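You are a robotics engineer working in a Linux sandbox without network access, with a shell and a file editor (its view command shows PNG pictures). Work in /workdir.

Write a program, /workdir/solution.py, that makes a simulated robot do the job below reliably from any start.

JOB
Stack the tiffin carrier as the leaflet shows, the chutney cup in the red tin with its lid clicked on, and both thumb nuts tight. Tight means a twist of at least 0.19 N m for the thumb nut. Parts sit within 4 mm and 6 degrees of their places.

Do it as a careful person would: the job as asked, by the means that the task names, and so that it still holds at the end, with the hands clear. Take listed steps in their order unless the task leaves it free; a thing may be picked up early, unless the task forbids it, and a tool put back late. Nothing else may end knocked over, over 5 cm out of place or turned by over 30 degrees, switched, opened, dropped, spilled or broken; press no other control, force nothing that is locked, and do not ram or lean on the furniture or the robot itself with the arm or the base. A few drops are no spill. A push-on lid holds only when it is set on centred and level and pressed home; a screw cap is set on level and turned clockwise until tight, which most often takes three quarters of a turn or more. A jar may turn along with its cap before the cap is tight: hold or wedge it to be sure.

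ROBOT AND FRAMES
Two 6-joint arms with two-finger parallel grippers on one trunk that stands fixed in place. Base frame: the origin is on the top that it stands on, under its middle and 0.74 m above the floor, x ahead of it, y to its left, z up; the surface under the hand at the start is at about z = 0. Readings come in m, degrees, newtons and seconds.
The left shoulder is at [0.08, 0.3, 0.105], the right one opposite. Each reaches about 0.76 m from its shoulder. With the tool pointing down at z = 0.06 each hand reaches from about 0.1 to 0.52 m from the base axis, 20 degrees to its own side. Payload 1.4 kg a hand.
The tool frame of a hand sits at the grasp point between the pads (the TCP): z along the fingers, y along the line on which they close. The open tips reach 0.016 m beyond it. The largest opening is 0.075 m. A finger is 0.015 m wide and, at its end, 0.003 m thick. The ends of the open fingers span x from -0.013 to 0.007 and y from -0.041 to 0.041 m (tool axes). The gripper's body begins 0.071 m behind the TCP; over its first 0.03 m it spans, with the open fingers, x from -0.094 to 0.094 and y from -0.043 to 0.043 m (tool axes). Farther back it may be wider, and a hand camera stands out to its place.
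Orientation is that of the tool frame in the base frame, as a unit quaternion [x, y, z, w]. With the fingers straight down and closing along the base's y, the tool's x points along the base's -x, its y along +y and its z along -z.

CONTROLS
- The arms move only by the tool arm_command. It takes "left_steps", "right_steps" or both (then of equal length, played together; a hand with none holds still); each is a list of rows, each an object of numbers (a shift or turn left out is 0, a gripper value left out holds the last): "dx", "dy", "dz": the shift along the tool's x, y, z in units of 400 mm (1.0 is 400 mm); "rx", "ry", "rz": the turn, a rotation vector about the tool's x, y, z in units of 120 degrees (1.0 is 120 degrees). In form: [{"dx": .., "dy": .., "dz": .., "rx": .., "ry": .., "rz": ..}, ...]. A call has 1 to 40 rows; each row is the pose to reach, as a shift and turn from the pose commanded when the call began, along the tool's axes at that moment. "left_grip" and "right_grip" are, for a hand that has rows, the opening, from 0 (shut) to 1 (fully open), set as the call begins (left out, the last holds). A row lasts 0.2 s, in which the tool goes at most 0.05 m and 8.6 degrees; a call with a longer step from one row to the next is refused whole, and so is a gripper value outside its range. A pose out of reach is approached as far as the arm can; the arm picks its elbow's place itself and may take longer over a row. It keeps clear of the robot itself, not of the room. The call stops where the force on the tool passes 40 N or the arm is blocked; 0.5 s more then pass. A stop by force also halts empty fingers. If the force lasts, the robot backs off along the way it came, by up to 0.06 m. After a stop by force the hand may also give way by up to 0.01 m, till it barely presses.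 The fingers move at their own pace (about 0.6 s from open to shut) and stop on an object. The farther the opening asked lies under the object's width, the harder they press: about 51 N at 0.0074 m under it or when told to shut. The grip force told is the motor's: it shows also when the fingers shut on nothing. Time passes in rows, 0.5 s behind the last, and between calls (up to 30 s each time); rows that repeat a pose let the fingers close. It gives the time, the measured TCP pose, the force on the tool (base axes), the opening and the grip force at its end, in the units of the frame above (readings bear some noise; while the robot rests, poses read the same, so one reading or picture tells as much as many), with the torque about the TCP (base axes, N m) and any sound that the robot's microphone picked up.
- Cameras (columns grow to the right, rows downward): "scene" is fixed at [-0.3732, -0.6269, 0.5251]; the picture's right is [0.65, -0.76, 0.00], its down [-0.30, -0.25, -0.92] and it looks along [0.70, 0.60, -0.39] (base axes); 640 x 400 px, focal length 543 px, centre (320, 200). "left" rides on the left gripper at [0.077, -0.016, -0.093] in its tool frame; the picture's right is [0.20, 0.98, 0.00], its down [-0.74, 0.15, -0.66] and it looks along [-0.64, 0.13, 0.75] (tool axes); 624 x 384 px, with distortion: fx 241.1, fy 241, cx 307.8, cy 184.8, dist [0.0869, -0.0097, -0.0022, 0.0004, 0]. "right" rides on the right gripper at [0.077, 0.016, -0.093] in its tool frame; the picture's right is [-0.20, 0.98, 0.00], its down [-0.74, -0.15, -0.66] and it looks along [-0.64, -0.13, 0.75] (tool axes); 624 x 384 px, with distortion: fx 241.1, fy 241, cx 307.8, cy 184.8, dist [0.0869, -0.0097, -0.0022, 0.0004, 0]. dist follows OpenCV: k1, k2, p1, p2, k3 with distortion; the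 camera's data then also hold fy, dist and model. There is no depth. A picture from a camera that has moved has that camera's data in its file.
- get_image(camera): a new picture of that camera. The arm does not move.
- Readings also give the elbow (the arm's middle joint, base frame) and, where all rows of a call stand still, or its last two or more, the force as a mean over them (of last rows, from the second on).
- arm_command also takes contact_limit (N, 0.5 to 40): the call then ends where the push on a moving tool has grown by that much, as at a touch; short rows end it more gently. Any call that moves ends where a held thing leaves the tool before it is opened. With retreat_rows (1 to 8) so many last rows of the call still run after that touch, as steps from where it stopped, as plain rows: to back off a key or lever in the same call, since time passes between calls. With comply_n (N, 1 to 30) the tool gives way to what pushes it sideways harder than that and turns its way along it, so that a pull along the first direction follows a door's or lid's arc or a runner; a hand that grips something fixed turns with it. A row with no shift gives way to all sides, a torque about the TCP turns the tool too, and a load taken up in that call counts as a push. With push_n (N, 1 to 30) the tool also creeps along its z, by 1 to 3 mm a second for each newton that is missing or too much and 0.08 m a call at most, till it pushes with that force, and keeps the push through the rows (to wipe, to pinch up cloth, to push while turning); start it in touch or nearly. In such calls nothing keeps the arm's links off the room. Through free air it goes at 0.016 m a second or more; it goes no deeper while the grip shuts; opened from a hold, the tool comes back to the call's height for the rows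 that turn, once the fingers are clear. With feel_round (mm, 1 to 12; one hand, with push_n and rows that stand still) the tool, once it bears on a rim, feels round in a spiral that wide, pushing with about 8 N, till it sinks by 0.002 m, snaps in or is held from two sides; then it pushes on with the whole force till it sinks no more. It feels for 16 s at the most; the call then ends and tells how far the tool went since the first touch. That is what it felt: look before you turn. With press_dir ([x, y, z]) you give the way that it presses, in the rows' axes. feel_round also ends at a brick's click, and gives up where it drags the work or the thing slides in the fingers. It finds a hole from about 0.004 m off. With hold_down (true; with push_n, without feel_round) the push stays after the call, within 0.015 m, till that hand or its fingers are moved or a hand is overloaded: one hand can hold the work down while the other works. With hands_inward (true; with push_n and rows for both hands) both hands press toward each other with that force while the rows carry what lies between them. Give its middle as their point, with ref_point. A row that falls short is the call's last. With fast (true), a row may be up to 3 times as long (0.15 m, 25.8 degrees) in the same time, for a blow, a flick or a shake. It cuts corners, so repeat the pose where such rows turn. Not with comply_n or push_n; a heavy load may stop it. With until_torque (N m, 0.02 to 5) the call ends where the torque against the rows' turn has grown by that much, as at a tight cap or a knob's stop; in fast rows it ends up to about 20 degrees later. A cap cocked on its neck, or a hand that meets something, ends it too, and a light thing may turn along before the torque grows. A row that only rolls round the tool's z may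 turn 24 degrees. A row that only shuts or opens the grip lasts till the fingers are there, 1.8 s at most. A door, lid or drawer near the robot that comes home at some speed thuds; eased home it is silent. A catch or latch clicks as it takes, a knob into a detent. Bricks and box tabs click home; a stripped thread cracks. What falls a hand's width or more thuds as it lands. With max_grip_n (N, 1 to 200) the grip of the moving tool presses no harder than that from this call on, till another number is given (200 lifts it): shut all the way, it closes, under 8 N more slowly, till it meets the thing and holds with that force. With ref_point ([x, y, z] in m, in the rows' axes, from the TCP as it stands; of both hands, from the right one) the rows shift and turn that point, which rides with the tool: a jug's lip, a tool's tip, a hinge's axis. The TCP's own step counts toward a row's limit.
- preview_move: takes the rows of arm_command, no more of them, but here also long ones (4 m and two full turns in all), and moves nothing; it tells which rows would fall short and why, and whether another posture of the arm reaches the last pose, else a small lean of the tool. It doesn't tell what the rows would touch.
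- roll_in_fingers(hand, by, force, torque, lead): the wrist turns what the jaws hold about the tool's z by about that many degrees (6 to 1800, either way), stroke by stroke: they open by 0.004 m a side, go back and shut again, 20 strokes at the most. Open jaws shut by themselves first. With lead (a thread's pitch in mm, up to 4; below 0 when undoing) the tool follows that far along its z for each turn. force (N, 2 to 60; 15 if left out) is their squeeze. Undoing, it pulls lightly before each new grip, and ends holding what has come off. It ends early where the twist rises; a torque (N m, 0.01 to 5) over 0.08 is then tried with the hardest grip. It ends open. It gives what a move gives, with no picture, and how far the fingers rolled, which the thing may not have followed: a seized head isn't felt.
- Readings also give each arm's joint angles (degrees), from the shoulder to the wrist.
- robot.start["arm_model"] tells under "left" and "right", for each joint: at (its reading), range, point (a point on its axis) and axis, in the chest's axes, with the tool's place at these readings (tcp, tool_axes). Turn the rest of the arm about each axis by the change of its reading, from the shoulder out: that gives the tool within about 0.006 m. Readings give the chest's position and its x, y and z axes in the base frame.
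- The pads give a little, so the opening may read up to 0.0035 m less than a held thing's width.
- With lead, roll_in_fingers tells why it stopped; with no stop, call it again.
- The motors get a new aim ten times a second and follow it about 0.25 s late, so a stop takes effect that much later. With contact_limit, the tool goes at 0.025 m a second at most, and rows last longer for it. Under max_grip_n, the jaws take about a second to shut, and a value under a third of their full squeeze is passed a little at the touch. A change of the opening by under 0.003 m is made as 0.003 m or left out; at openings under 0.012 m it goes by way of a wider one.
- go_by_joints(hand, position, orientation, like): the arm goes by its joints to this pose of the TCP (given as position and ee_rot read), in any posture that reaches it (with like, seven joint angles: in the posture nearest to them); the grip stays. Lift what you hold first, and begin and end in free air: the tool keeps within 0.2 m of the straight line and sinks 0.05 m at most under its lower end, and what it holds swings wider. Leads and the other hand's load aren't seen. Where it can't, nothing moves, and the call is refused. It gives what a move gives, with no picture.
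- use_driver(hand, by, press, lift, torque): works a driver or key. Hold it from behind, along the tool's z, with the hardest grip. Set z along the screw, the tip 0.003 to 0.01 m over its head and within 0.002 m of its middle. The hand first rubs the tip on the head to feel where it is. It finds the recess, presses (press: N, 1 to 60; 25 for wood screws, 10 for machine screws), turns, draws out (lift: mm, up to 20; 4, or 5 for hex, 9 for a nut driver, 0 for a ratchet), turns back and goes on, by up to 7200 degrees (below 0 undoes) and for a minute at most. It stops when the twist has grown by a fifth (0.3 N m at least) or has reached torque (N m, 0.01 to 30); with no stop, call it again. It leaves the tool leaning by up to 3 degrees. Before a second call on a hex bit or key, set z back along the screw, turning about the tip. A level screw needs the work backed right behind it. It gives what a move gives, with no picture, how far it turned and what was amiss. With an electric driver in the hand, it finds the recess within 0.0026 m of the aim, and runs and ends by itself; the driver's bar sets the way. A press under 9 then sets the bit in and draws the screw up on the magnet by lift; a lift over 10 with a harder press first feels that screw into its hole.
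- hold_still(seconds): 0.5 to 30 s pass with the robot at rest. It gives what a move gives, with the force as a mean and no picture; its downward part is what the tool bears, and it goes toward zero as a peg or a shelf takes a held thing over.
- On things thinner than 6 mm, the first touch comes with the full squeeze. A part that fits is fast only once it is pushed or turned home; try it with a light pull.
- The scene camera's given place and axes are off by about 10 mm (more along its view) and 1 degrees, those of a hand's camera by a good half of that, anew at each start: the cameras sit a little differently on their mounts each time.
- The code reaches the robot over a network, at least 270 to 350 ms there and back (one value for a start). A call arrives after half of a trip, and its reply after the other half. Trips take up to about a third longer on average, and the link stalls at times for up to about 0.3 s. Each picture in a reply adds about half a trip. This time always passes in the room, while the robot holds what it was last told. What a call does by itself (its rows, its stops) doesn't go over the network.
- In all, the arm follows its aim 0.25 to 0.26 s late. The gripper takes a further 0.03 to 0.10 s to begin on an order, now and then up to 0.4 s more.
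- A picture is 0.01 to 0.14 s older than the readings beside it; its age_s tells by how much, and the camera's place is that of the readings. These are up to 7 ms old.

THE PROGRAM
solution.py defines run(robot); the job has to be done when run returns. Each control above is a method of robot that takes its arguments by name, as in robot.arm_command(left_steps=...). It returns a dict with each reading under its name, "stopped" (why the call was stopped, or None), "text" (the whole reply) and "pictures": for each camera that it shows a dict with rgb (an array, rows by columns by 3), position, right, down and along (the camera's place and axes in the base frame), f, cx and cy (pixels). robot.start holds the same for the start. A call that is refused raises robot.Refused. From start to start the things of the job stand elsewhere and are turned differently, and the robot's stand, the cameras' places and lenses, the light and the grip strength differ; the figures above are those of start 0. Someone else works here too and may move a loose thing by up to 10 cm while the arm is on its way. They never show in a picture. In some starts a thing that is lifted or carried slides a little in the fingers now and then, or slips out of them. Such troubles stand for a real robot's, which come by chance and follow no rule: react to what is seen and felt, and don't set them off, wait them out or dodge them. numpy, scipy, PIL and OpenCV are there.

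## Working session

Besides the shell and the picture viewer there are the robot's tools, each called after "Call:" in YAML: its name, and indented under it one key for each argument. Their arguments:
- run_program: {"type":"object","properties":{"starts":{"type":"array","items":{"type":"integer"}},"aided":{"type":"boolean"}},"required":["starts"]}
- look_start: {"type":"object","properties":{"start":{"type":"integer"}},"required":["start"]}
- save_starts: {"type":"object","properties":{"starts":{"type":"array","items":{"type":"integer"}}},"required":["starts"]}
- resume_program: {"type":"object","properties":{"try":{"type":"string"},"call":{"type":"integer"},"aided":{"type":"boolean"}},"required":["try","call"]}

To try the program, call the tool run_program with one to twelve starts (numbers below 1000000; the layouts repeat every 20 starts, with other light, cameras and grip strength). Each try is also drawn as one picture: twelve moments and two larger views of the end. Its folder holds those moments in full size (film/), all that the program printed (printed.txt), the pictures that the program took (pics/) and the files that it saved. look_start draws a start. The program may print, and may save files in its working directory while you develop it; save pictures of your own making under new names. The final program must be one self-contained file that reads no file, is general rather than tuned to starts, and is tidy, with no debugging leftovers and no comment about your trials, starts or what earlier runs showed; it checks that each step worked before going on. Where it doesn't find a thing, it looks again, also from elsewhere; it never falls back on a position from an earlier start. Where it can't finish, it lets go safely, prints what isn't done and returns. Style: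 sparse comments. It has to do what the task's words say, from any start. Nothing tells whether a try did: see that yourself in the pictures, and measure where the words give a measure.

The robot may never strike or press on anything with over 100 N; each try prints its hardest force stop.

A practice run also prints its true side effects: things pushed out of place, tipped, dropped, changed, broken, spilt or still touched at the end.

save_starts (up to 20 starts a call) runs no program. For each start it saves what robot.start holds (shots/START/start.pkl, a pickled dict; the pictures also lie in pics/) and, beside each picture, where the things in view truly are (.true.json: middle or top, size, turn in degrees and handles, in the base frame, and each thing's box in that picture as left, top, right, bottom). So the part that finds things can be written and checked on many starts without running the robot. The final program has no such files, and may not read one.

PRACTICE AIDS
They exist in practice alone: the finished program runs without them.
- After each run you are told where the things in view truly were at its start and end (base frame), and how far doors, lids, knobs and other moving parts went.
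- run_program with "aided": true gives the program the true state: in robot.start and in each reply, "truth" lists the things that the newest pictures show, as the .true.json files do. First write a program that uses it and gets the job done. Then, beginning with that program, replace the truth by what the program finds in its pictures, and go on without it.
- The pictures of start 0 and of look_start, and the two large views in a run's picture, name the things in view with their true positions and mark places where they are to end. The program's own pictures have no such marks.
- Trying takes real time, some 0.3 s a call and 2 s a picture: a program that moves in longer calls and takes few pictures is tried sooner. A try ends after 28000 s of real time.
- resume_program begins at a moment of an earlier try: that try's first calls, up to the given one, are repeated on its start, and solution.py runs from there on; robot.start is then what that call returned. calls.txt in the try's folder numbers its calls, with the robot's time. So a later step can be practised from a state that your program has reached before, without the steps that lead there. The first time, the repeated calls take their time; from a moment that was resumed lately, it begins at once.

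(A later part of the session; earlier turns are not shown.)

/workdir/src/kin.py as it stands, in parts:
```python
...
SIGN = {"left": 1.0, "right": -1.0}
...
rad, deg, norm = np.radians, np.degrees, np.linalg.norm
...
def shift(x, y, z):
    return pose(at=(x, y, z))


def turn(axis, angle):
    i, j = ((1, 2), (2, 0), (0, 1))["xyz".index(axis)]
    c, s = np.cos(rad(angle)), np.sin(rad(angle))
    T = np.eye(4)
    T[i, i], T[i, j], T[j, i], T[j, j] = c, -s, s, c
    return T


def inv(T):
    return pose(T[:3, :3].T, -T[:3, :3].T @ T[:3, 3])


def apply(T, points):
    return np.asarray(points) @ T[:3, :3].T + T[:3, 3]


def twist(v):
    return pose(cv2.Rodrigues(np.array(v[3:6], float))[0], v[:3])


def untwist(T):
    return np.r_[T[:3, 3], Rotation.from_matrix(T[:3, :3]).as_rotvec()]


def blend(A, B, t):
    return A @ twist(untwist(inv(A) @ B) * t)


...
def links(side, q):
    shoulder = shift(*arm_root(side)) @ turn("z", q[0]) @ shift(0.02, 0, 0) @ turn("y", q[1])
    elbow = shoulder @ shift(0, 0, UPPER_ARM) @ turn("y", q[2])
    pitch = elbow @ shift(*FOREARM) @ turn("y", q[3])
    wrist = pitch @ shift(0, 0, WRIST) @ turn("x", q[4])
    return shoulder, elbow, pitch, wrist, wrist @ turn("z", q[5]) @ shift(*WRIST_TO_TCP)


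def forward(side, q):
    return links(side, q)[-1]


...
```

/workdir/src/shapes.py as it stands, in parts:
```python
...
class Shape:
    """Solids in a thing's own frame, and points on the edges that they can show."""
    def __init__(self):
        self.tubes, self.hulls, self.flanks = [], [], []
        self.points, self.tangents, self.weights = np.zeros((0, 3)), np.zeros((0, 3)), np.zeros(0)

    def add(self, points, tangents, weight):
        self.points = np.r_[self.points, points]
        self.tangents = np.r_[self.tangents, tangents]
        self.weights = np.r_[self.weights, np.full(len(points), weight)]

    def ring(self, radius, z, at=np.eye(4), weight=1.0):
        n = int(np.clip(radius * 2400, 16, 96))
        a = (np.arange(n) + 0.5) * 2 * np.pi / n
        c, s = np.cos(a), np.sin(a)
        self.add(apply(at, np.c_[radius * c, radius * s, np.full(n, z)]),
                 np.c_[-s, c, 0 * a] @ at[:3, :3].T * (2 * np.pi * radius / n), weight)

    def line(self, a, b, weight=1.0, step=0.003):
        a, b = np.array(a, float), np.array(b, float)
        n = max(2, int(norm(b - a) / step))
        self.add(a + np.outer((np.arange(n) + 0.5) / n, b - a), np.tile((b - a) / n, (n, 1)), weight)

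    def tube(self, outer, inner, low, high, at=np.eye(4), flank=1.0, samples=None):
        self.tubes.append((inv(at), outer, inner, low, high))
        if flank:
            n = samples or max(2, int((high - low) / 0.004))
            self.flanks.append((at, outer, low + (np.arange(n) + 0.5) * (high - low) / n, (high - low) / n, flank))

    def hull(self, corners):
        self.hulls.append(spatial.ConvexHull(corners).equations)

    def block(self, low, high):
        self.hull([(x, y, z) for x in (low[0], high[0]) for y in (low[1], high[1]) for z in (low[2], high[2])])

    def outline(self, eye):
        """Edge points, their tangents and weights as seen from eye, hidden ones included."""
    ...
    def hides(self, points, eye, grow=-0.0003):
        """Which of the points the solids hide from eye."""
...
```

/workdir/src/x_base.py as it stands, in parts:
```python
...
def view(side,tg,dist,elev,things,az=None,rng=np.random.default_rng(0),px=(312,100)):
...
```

```bash
cd /workdir
cat > src/things.py <<'EOF'


# ---------------------------------------------------------------- the parts

ROD, ROD_RADIUS, ROD_TOP = 0.066, 0.003, 0.213
EARS = (shift(-ROD, 0, 0), shift(ROD, 0, 0))
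TRAY = 0.004
TIN_RADIUS, TIN_HEIGHT, TIN_PITCH, TIN_FLOOR = 0.0539, 0.048, 0.043, 0.0075
CUP_RADIUS, CUP_HEIGHT = 0.022, 0.024
CAP_RADIUS, CAP_HEIGHT = 0.0252, 0.010
NUT_RADIUS, NUT_HEIGHT = 0.0127, 0.0143

# hue from, hue to, least and greatest saturation
COLOURS = {"green": (65, 175, 0.25, 1), "blue": (190, 265, 0.25, 1), "yellow": (33, 66, 0.5, 1),
           "red": (-25, 15, 0.5, 1), "orange": (14, 48, 0.5, 1), "brass": (26, 64, 0.42, 1), "steel": (-180, 360, 0, 0.33)}


def tin_shape(colour):
    shape = Shape()
    shape.tube(0.0543, 0.0527, 0.005, TIN_HEIGHT)
    shape.tube(0.0527, 0, 0.001, 0.006, flank=0)
    shape.ring(0.0527, TIN_HEIGHT)
    shape.ring(0.0551, TIN_HEIGHT)
    shape.ring(0.0543, 0.005, weight=0.3)
    for ear in EARS:
        shape.tube(0.0084, 0.0045, 0.0355, 0.0405, ear)
        for radius in (0.0084, 0.0045):
            shape.ring(radius, 0.0405, ear)
            shape.ring(radius, 0.0355, ear, 0.5)
    if colour == "red":
        shape.tube(0.0273, 0.0231, 0.001, 0.0146, flank=0)
        shape.ring(0.0273, 0.0146, weight=0.6)
        shape.ring(0.0231, 0.0146, weight=0.6)
    shape.paint(colour, (TIN_RADIUS, TIN_HEIGHT), (0.0545, 0.03), (0.0545, 0.02))
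    return shape


def frame_shape():
    shape = Shape()
    shape.tube(0.0575, 0.055, 0, 0.0083)
    shape.ring(0.0572, 0.0083)
    shape.ring(0.0572, 0, weight=0.5)
    for ear, s in zip(EARS, (-1, 1)):
        shape.tube(0.0029, 0, 0.004, ROD_TOP, ear)
        shape.ring(0.0024, ROD_TOP, ear)
        shape.path([(s * x, y, 0.004) for x, y in ((0.059, -0.0114), (0.0777, -0.0114), (0.0777, 0.0114), (0.059, 0.0114))])
    shape.paint("steel", (0.02, 0.004), (0.04, 0.004))
    return shape


def lid_shape():
    shape = Shape()
    shape.tube(0.0553, 0, 0.005, 0.0086, flank=0)
    shape.ring(0.0553, 0.0086)
    shape.tube(0.0105, 0, 0.0086, 0.0234)
    shape.ring(0.0105, 0.0234)
    shape.ring(0.0105, 0.0086)
    for ear in EARS:
        shape.tube(0.0084, 0.0042, 0.006, 0.0251, ear, 0.5)
        shape.ring(0.0084, 0.0251, ear)
        shape.ring(0.0042, 0.0251, ear)
        shape.ring(0.0084, 0.006, ear, 0.3)
    shape.paint("steel", (0.025, 0.009), (0.045, 0.009))
    return shape


def handle_shape():
    shape = Shape()
    shape.block((-0.078, -0.0108, 0), (0.078, 0.0108, 0.004))
    shape.path([(0.078 * a, 0.0108 * b, 0.004) for a, b in ((1, 1), (1, -1), (-1, -1), (-1, 1), (1, 1))])
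    grip = shift(0, 0, 0.034) @ turn("y", 90)
    shape.tube(0.0067, 0, -0.0188, 0.0188, grip)
    for ear, s in zip(EARS, (-1, 1)):
        shape.ring(0.004, 0.004, ear)
        shape.ring(0.0067, s * 0.0188, grip)
        shape.tube(0.002, 0, 0.004, 0.03, shift(s * 0.0265, 0, 0))
    shape.colour = "steel"
    shape.spots = np.array([(x, y, 0.004) for x in np.linspace(-0.055, 0.055, 12) for y in (-0.005, 0.005)])
    return shape


def cup_shape():
    shape = Shape()
    shape.tube(0.0218, 0.021, 0, CUP_HEIGHT)
    shape.ring(0.0218, CUP_HEIGHT)
    shape.ring(0.0214, 0, weight=0.3)
    shape.paint("steel", (0.006, CUP_HEIGHT), (0.015, CUP_HEIGHT))
    return shape


def cap_shape():
    shape = Shape()
    shape.tube(CAP_RADIUS, 0, 0, CAP_HEIGHT)
    shape.ring(CAP_RADIUS, CAP_HEIGHT)
    shape.ring(CAP_RADIUS, 0)
    shape.paint("orange", (0.008, CAP_HEIGHT), (0.02, CAP_HEIGHT))
    return shape


def nut_shape():
    shape = Shape()
    shape.tube(NUT_RADIUS, 0, 0.004, NUT_HEIGHT)
    shape.ring(NUT_RADIUS, NUT_HEIGHT)
    shape.ring(NUT_RADIUS, 0.004, weight=0.6)
    shape.ring(0.003, NUT_HEIGHT)
    shape.paint("brass", (0.008, NUT_HEIGHT))
    return shape


def hand_shape(side, opening):
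    shape = Shape()
    for s in (-1, 1):
        def finger(*corners):
            return [(x / 1000, s * (y / 1000 + opening / 2), z / 1000) for x, y, z in corners]

        knuckle = [(6.5, 0, -15), (6.5, 6.2, -15), (-29, 0, -15), (-29, 6.2, -15)]
        shape.hull(finger((6.5, 0, 15), (6.5, 1.5, 15), (-7, 0, 11), (-7, 1.5, 11), *knuckle))
        shape.hull(finger((6.5, 3, -66), (6.5, 23.5, -52), (6.5, 23.5, -66), (-75, 3, -66), (-75, 23.5, -66), *knuckle))
        if s == -SIGN[side]:
            shape.path(finger((5.9, 1, 16), (6.4, 6.2, -15), (6.4, 23.2, -55.8), (6.4, 23.3, -63.4), (5.2, 3.7, -62.4)))
            inner = (-49.7, 1.3, -39)
        else:
            shape.path(finger((5.9, 1, 16), (6.4, 6.2, -15), (5.9, 21.8, -50.6), (4.6, 23.3, -66)))
            inner = (-51.3, 2.2, -36.9)
        if opening > 0.06:
            shape.path(finger((3.3, -0.5, 13), (-6.8, -1.05, 9.9), inner))
    shape.block((-0.094, -0.05, -0.1), (0.0065, 0.05, -0.064))
    shape.tube(0.03, 0, -0.24, -0.1, shift(-0.044, 0, 0), flank=0)
    shape.hides_itself = False
    return shape
EOF
python - <<'EOF'
s=open('/workdir/src/shapes.py').read()
s=s.replace("""        self.points, self.tangents, self.weights = np.zeros((0, 3)), np.zeros((0, 3)), np.zeros(0)
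""","""        self.points, self.tangents, self.weights = np.zeros((0, 3)), np.zeros((0, 3)), np.zeros(0)
        self.colour, self.spots, self.hides_itself = None, np.zeros((0, 3)), True
""")
s=s.replace("""    def line(self, a, b, weight=1.0, step=0.003):
        a, b = np.array(a, float), np.array(b, float)
        n = max(2, int(norm(b - a) / step))
        self.add(a + np.outer((np.arange(n) + 0.5) / n, b - a), np.tile((b - a) / n, (n, 1)), weight)

    def tube(self, outer, inner, low, high, at=np.eye(4), flank=1.0, samples=None):
        self.tubes.append((inv(at), outer, inner, low, high))
        if flank:
            n = samples or max(2, int((high - low) / 0.004))
""","""    def path(self, corners):
        corners = np.array(corners, float)
        for a, b in zip(corners, corners[1:]):
            n = max(2, int(norm(b - a) / 0.0028))
            self.add(a + np.outer((np.arange(n) + 0.5) / n, b - a), np.tile((b - a) / n, (n, 1)), 1.0)

    def paint(self, colour, *circles):
        a = np.arange(24) * np.pi / 12
        self.colour = colour
        self.spots = np.concatenate([np.c_[r * np.cos(a), r * np.sin(a), np.full(24, z)] for r, z in circles])

    def tube(self, outer, inner, low, high, at=np.eye(4), flank=1.0):
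        self.tubes.append((inv(at), outer, inner, low, high))
        if flank:
            n = max(2, int((high - low) / 0.0035))
""")
open('/workdir/src/shapes.py','w').write(s)
s=open('/workdir/src/kin.py').read()
s=s.replace("""def blend(A, B, t):""","""def adjoint(T):
    R = T[:3, :3]
    return np.block([[R, np.cross(T[:3, 3], R.T).T], [np.zeros((3, 3)), R]])


def spread_of(across, up, tilt, yaw):
    \"\"\"Standard deviations of a pose, from millimetres and degrees.\"\"\"
    return np.r_[across / 1000, across / 1000, up / 1000, rad([tilt, tilt, yaw])]


def blend(A, B, t):""")
open('/workdir/src/kin.py','w').write(s)
EOF
cat > src/picture.py <<'EOF'


# ---------------------------------------------------------------- pictures

BINS = 8
RANDOM = np.random.default_rng(0)


def camera_pose(data):
    return pose(Rotation.from_matrix(np.c_[data["right"], data["down"], data["along"]]).as_matrix(), data["position"])


def bin_of(normals):
    return np.round(np.arctan2(normals[:, 1], normals[:, 0]) / np.pi * BINS).astype(int) % BINS


class Edges:
    """The edges of an image, by direction."""

    def __init__(self, tone, grain=None):
        self.slope = [cv2.Scharr(tone, cv2.CV_32F, dx, 1 - dx, scale=1 / 32) for dx in (1, 0)]
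        self.grain = grain or max(0.35, float(np.median(np.sqrt((self.slope[0] ** 2).sum(2)))))
        gx, gy = self.slope
        xx, xy, yy = (gx * gx).sum(2), (gx * gy).sum(2), (gy * gy).sum(2)
        self.ridges, self.maps = [], {}
        for a in np.arange(BINS) * np.pi / BINS:
            c, s = float(np.cos(a)), float(np.sin(a))
            power = np.maximum(3.5 * (c * c * xx + 2 * c * s * xy + s * s * yy) - 2.5 * (xx + yy), 0)
            crest = power > 0.6 * cv2.dilate(power, np.ones((3, 3), np.uint8))
            self.ridges.append(self.belief(np.sqrt(power)) * crest)

    def belief(self, strength):
        return strength ** 2 / (strength ** 2 + (4 * self.grain) ** 2)

    def near(self, reach):
        """For each direction, how much likelier than by chance an edge lies within reach of each pixel."""
        if reach not in self.maps:
            layers = []
            for ridge in self.ridges:
                wide = cv2.GaussianBlur(cv2.dilate(ridge, np.ones((reach | 1,) * 2, np.uint8)), (0, 0), 0.2 + 0.35 * reach)
                layers.append(wide - 0.8 * cv2.blur(wide, (4 * reach + 13,) * 2))
            self.maps[reach] = np.array(layers)
            self.maps[reach][:, (0, -1)] = self.maps[reach][:, :, (0, -1)] = 0
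        return self.maps[reach]

    def support(self, pixels, normals, reach):
        maps = self.near(reach)
        u, v = (np.clip(pixels[..., i] + 0.5, 0, maps.shape[2 - i] - 1).astype(np.int32) for i in (0, 1))
        return maps[bin_of(normals), v, u]

    def offsets(self, pixels, normals, spread):
        """For each point, the way along its normal to the likeliest edge, and the trust in that edge."""
        reach = int(np.ceil(2.5 * spread)) + 2
        steps = np.arange(-reach, reach + 0.1, 0.5)
        gx, gy = (sample(g, pixels[:, None] + steps[:, None] * normals[:, None]) for g in self.slope)
        nx, ny = (normals[:, None, i:i + 1].astype(np.float32) for i in (0, 1))
        s = np.sqrt(np.maximum(((gx * nx + gy * ny) ** 2 - 1.5 * (gy * nx - gx * ny) ** 2).sum(2), 0))
        s = ndimage.gaussian_filter1d(s, 0.8, axis=1)
        a, b, c = s[:, :-2], s[:, 1:-1], s[:, 2:]
        peak = (b > a) & (b >= c)
        at = steps[1:-1] + np.where(peak, 0.25 * (a - c) / np.minimum(a - 2 * b + c, -1e-6), 0)
        vote = peak * self.belief(b) * (b / (s.max(1, keepdims=True) + 1e-6)) ** 0.5 * np.exp(-0.5 * (at / spread) ** 2)
        best = np.arange(len(vote)), vote.argmax(1)
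        return at[best], vote[best]


def sample(image, pixels):
    pixels = pixels.astype(np.float32)
    return cv2.remap(image, pixels[..., 0], pixels[..., 1], cv2.INTER_LINEAR, borderMode=cv2.BORDER_REPLICATE)


class Lens:
    def __init__(self, data):
        self.size = np.array(np.shape(data["rgb"])[1::-1])
        self.focal = float(data["f"]), float(data.get("fy", data["f"]))
        self.centre = float(data["cx"]), float(data["cy"])
        self.dist = [float(k) for k in data.get("dist", np.zeros(5))]

    def project(self, points):
        z = np.maximum(points[..., 2], 1e-3)
        x, y = np.clip(points[..., 0] / z, -2.2, 2.2), np.clip(points[..., 1] / z, -2.2, 2.2)
        k1, k2, p1, p2, k3 = self.dist
        r = x * x + y * y
        radial = 1 + r * (k1 + r * (k2 + r * k3))
        u = x * radial + 2 * p1 * x * y + p2 * (r + 2 * x * x)
        v = y * radial + p1 * (r + 2 * y * y) + 2 * p2 * x * y
        return np.stack([u * self.focal[0] + self.centre[0], v * self.focal[1] + self.centre[1]], -1)

    def shows(self, points, border=4):
        pixels = self.project(points)
        return (points[..., 2] > 0.015) & ((pixels > border) & (pixels < self.size - 1 - border)).all(-1)


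class Picture(Lens):
    def __init__(self, data):
        super().__init__(data)
        self.rgb = cv2.GaussianBlur(np.asarray(data["rgb"], np.float32), (0, 0), 0.7)
        self.tone = 60 * np.log1p(self.rgb / 40)
        self.edges, self.plans = Edges(self.tone), {}

    def visible(self, points, shape, C, others):
        """Which points of a shape at C (camera frame) are in plain view."""
        seen = self.shows(apply(C, points))
        if shape.hides_itself:
            seen[seen] = ~shape.hides(points[seen], inv(C)[:3, 3])
        for other, D in others:
            seen[seen] = ~other.hides(apply(inv(D) @ C, points[seen]), inv(D)[:3, 3], 0.001)
        return seen

    def trace(self, shape, C, others):
        """The shape's visible edge points, with their normals in the picture and their weights."""
        points, tangents, weights = shape.outline(inv(C)[:3, 3])
        seen = self.visible(points, shape, C, others)
        points = points[seen]
        along = self.project(apply(C, points + tangents[seen])) - self.project(apply(C, points))
        length = norm(along, axis=1) + 1e-9
        return points, np.c_[-along[:, 1], along[:, 0]] / length[:, None], weights[seen] * np.minimum(length / 4, 1)

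    def motion(self, points, normals, C):
        """How far the points move along their normals as C is twisted."""
        pixels = self.project(apply(C, points))
        J = np.stack([((self.project(apply(C, points + e * 1e-5)) - pixels) * normals).sum(1) for e in np.eye(3)], 1) / 1e-5
        return pixels, np.c_[J, np.cross(points, J)]

    def colour_match(self, shape, C, others):
        spots = shape.spots[self.visible(shape.spots, shape, C, others)]
        if len(spots) < 4:
            return 0.5
        hue, saturation, value = cv2.cvtColor(sample(self.rgb, self.project(apply(C, spots))[None]), cv2.COLOR_RGB2HSV)[0].T
        first, last, least, most = COLOURS[shape.colour]
        least = least * np.interp(value, (225, 255), (1, 0.5))
        return float(np.mean(((hue - first) % 360 < last - first) & (saturation >= least) & (saturation <= most)))

    def plan_view(self, camera, z):
        """The edges of the plane at height z, seen from above on the table's grid."""
        key = round(z / 0.005)
        if key not in self.plans:
            points = apply(inv(camera), np.dstack([GRID, np.full(GRID.shape[:2], z)]))
            usable = self.shows(points) & (norm(points, axis=2) < 0.62)
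            self.plans[key] = Edges(sample(self.tone, self.project(points)), self.edges.grain).near(3) * usable
        return self.plans[key]


CELL = 0.002
GRID = np.dstack(np.meshgrid(np.arange(0.0, 0.68, CELL), np.arange(-0.76, 0.76, CELL)))


class Match:
    """A shape fitted to a picture, starting at C, whose twist has the covariance cov."""

    def __init__(self, picture, shape, C, cov, others, reach=np.inf):
        self.picture, self.shape, self.start, self.others = picture, shape, C, others
        self.twist, self.quality, self.amount, self.colour = np.zeros(6), 0.0, 0.0, 0.0
        self.prior = np.linalg.inv(cov)
        if self.retrace() and self.search(np.linalg.cholesky(cov), reach):
            self.refine()

    def pose(self):
        return self.start @ twist(self.twist)

    def retrace(self):
        self.points, self.normals, self.weights = self.picture.trace(self.shape, self.pose(), self.others)
        self.amount = self.weights.sum()
        return self.amount > 4

    def search(self, root, reach):
        """Random search that narrows down from coarse edge maps to fine ones."""
        J = self.picture.motion(self.points, self.normals, self.start)[1] @ root
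        power, axes = np.linalg.eigh(J.T @ (J * self.weights[:, None]) / self.amount)
        pixels, root = np.sqrt(np.maximum(power, 1e-9)), root @ axes
        spread, best = np.minimum(1.3, reach / pixels), np.zeros((1, 6))
        for level in (12, 6, 3, 1):
            volume = np.prod(np.maximum(1, 3 * spread * pixels / level))
            if level > 1 and np.prod(np.maximum(1, 6 * spread * pixels / level)) < 800:
                continue
            count, every = int(np.clip(40 * volume, 300, 2500)), len(self.points) // 150 + 1
            tries = np.r_[best, best[RANDOM.integers(len(best), size=count)] + RANDOM.normal(size=(count, 6)) * spread]
            change, points = tries @ root.T, self.points[::every]
            R = self.start[:3, :3] @ Rotation.from_rotvec(change[:, 3:]).as_matrix()
            moved = (points @ R.transpose(0, 2, 1) + apply(self.start, change[:, :3])[:, None]).astype(np.float32)
            support = self.picture.edges.support(self.picture.project(moved), self.normals[::every], level)
            best = tries[np.argsort((tries ** 2).sum(1) - every * support @ self.weights[::every])[:20]]
            self.twist, spread = root @ best[0], np.minimum(np.minimum(spread, 0.6), 0.4 * level / pixels)
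            if not self.retrace():
                return False
        return True

    def refine(self):
        for spread in (2.0, 1.5, 1.2, 1.0, 1.0):
            pixels, J = self.picture.motion(self.points, self.normals, self.pose())
            offset, trust = self.picture.edges.offsets(pixels, self.normals, spread)
            weighted = J * (trust * self.weights)[:, None]
            self.info = weighted.T @ J
            self.pull = weighted.T @ offset + self.info @ self.twist
            self.twist = np.linalg.solve(self.info + self.prior, self.pull)
            if spread == 1.5 and not self.retrace():
                return
        self.quality = float(trust @ self.weights / self.amount)
        self.contrast = float(self.picture.edges.support(pixels, self.normals, 3) @ self.weights / self.amount)
        self.surprise = float(self.twist @ self.prior @ self.twist)
        if self.shape.colour:
            self.colour = self.picture.colour_match(self.shape, self.pose(), self.others)
EOF
cat > src/track.py <<'EOF'


# ---------------------------------------------------------------- tracking

class Node:
    """An estimated pose; local is relative to the parent, or to the base if there is none."""

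    def __init__(self, tracker, parent, local, spread):
        self.tracker, self.parent, self.local = tracker, parent, local
        self.slots = tracker.enrol(self, spread)

    def pose(self):
        return self.parent.pose() @ self.local if self.parent else self.local

    def jacobian(self):
        G = np.eye(len(self.tracker.cov))[self.slots]
        return G + adjoint(inv(self.local)) @ self.parent.jacobian() if self.parent else G

    def correct(self, step):
        self.local = self.local @ twist(step)

    def seen_from(self, other):
        if other is None:
            return self.pose(), self.jacobian()
        C = inv(other.pose()) @ self.pose()
        return C, self.jacobian() - adjoint(inv(C)) @ other.jacobian()

    def loosen(self, spread, keep=1.0):
        cov = self.tracker.cov
        cov[self.slots] *= keep
        cov[:, self.slots] *= keep
        cov[self.slots, self.slots] += np.diag(spread ** 2)

    def reset(self, parent, local, spread):
        self.parent, self.local = parent, local
        self.loosen(spread, keep=0.0)

    def attach(self, parent):
        A = np.eye(len(self.tracker.cov))
        local, A[self.slots] = self.seen_from(parent)
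        self.parent, self.local, self.tracker.cov = parent, local, A @ self.tracker.cov @ A.T


class Linkage(Node):
    """The true pose of a tool: read joint angles plus their errors, and the sag of the joints."""

    def __init__(self, tracker, side, q):
        self.tracker, self.side, self.q, self.first = tracker, side, q, q
        self.errors = np.r_[np.zeros(9), 0.1, 0.6]
        self.slots = tracker.enrol(self, np.r_[1, 1, 1, 3.2, 1.6, 3.2, 0.003, 0.003, 0.003, 0.08, 0.25])
        self.correct(0)

    def bend(self, q):
        chain, torque = links(self.side, q), np.zeros(6)
        masses = zip(chain, ((0, 0, 0.13), (-0.03, 0, 0.12), (0, 0, 0.05), (0, 0, 0.06)), (15, 10, 4.4, 8.8))
        for i, (link, middle, weight) in enumerate(masses):
            for j in range(i + 1):
                arm, axis = apply(link, middle) - chain[j][:3, 3], chain[j][:3, int(j < 3)]
                torque[j + 1] += weight * (arm[0] * axis[1] - arm[1] * axis[0])
        return self.errors[:6] + torque * self.errors[[9, 9, 9, 10, 10, 10]]

    def correct(self, step):
        self.errors = self.errors + step
        moved = forward(self.side, self.first + self.bend(self.first)) - forward(self.side, self.first)
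        self.base = shift(*(self.errors[6:9] - moved[:3, 3]))
        self.move_to(self.q)

    def move_to(self, q):
        self.q, self.true, self.slopes = q, self.base @ forward(self.side, q + self.bend(q)), None

    def pose(self):
        return self.true

    def jacobian(self):
        if self.slopes is None:
            back, slopes = inv(self.true), np.zeros((6, len(self.tracker.cov)))
            for i, step in enumerate(np.eye(len(self.errors)) * 1e-5):
                self.correct(step)
                slopes[:, self.slots.start + i] = untwist(back @ self.true) / 1e-5
                self.errors = self.errors - step
            self.correct(0)
            self.slopes = slopes
        return self.slopes


class Tracker:
    """One Kalman filter over the errors of both arms and cameras and the poses of all things."""

    def __init__(self):
        self.cov, self.nodes = np.zeros((0, 0)), []

    def enrol(self, node, spread):
        self.nodes.append(node)
        self.cov = np.diag(np.r_[np.diag(self.cov), spread ** 2])
        return slice(len(self.cov) - len(spread), len(self.cov))

    def absorb(self, G, info, pull):
        link = self.cov @ G.T
        gain = link @ np.linalg.inv(np.eye(len(G)) + info @ G @ link)
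        self.cov = self.cov - gain @ info @ link.T
        self.cov = (self.cov + self.cov.T) / 2
        for node in self.nodes:
            node.correct(gain[node.slots] @ pull)

    def absorb_match(self, G, match, floor):
        soften = np.linalg.inv(np.eye(6) + match.info * floor ** 2)
        self.absorb(G, soften @ match.info, soften @ match.pull)

    def assume(self, node, other, local, spread):
        """Take in that node lies at local in the frame of other."""
        C, G = node.seen_from(other)
        self.absorb(G, np.diag(spread ** -2), untwist(inv(C) @ local) / spread ** 2)
EOF
```

```text
(no output)
```

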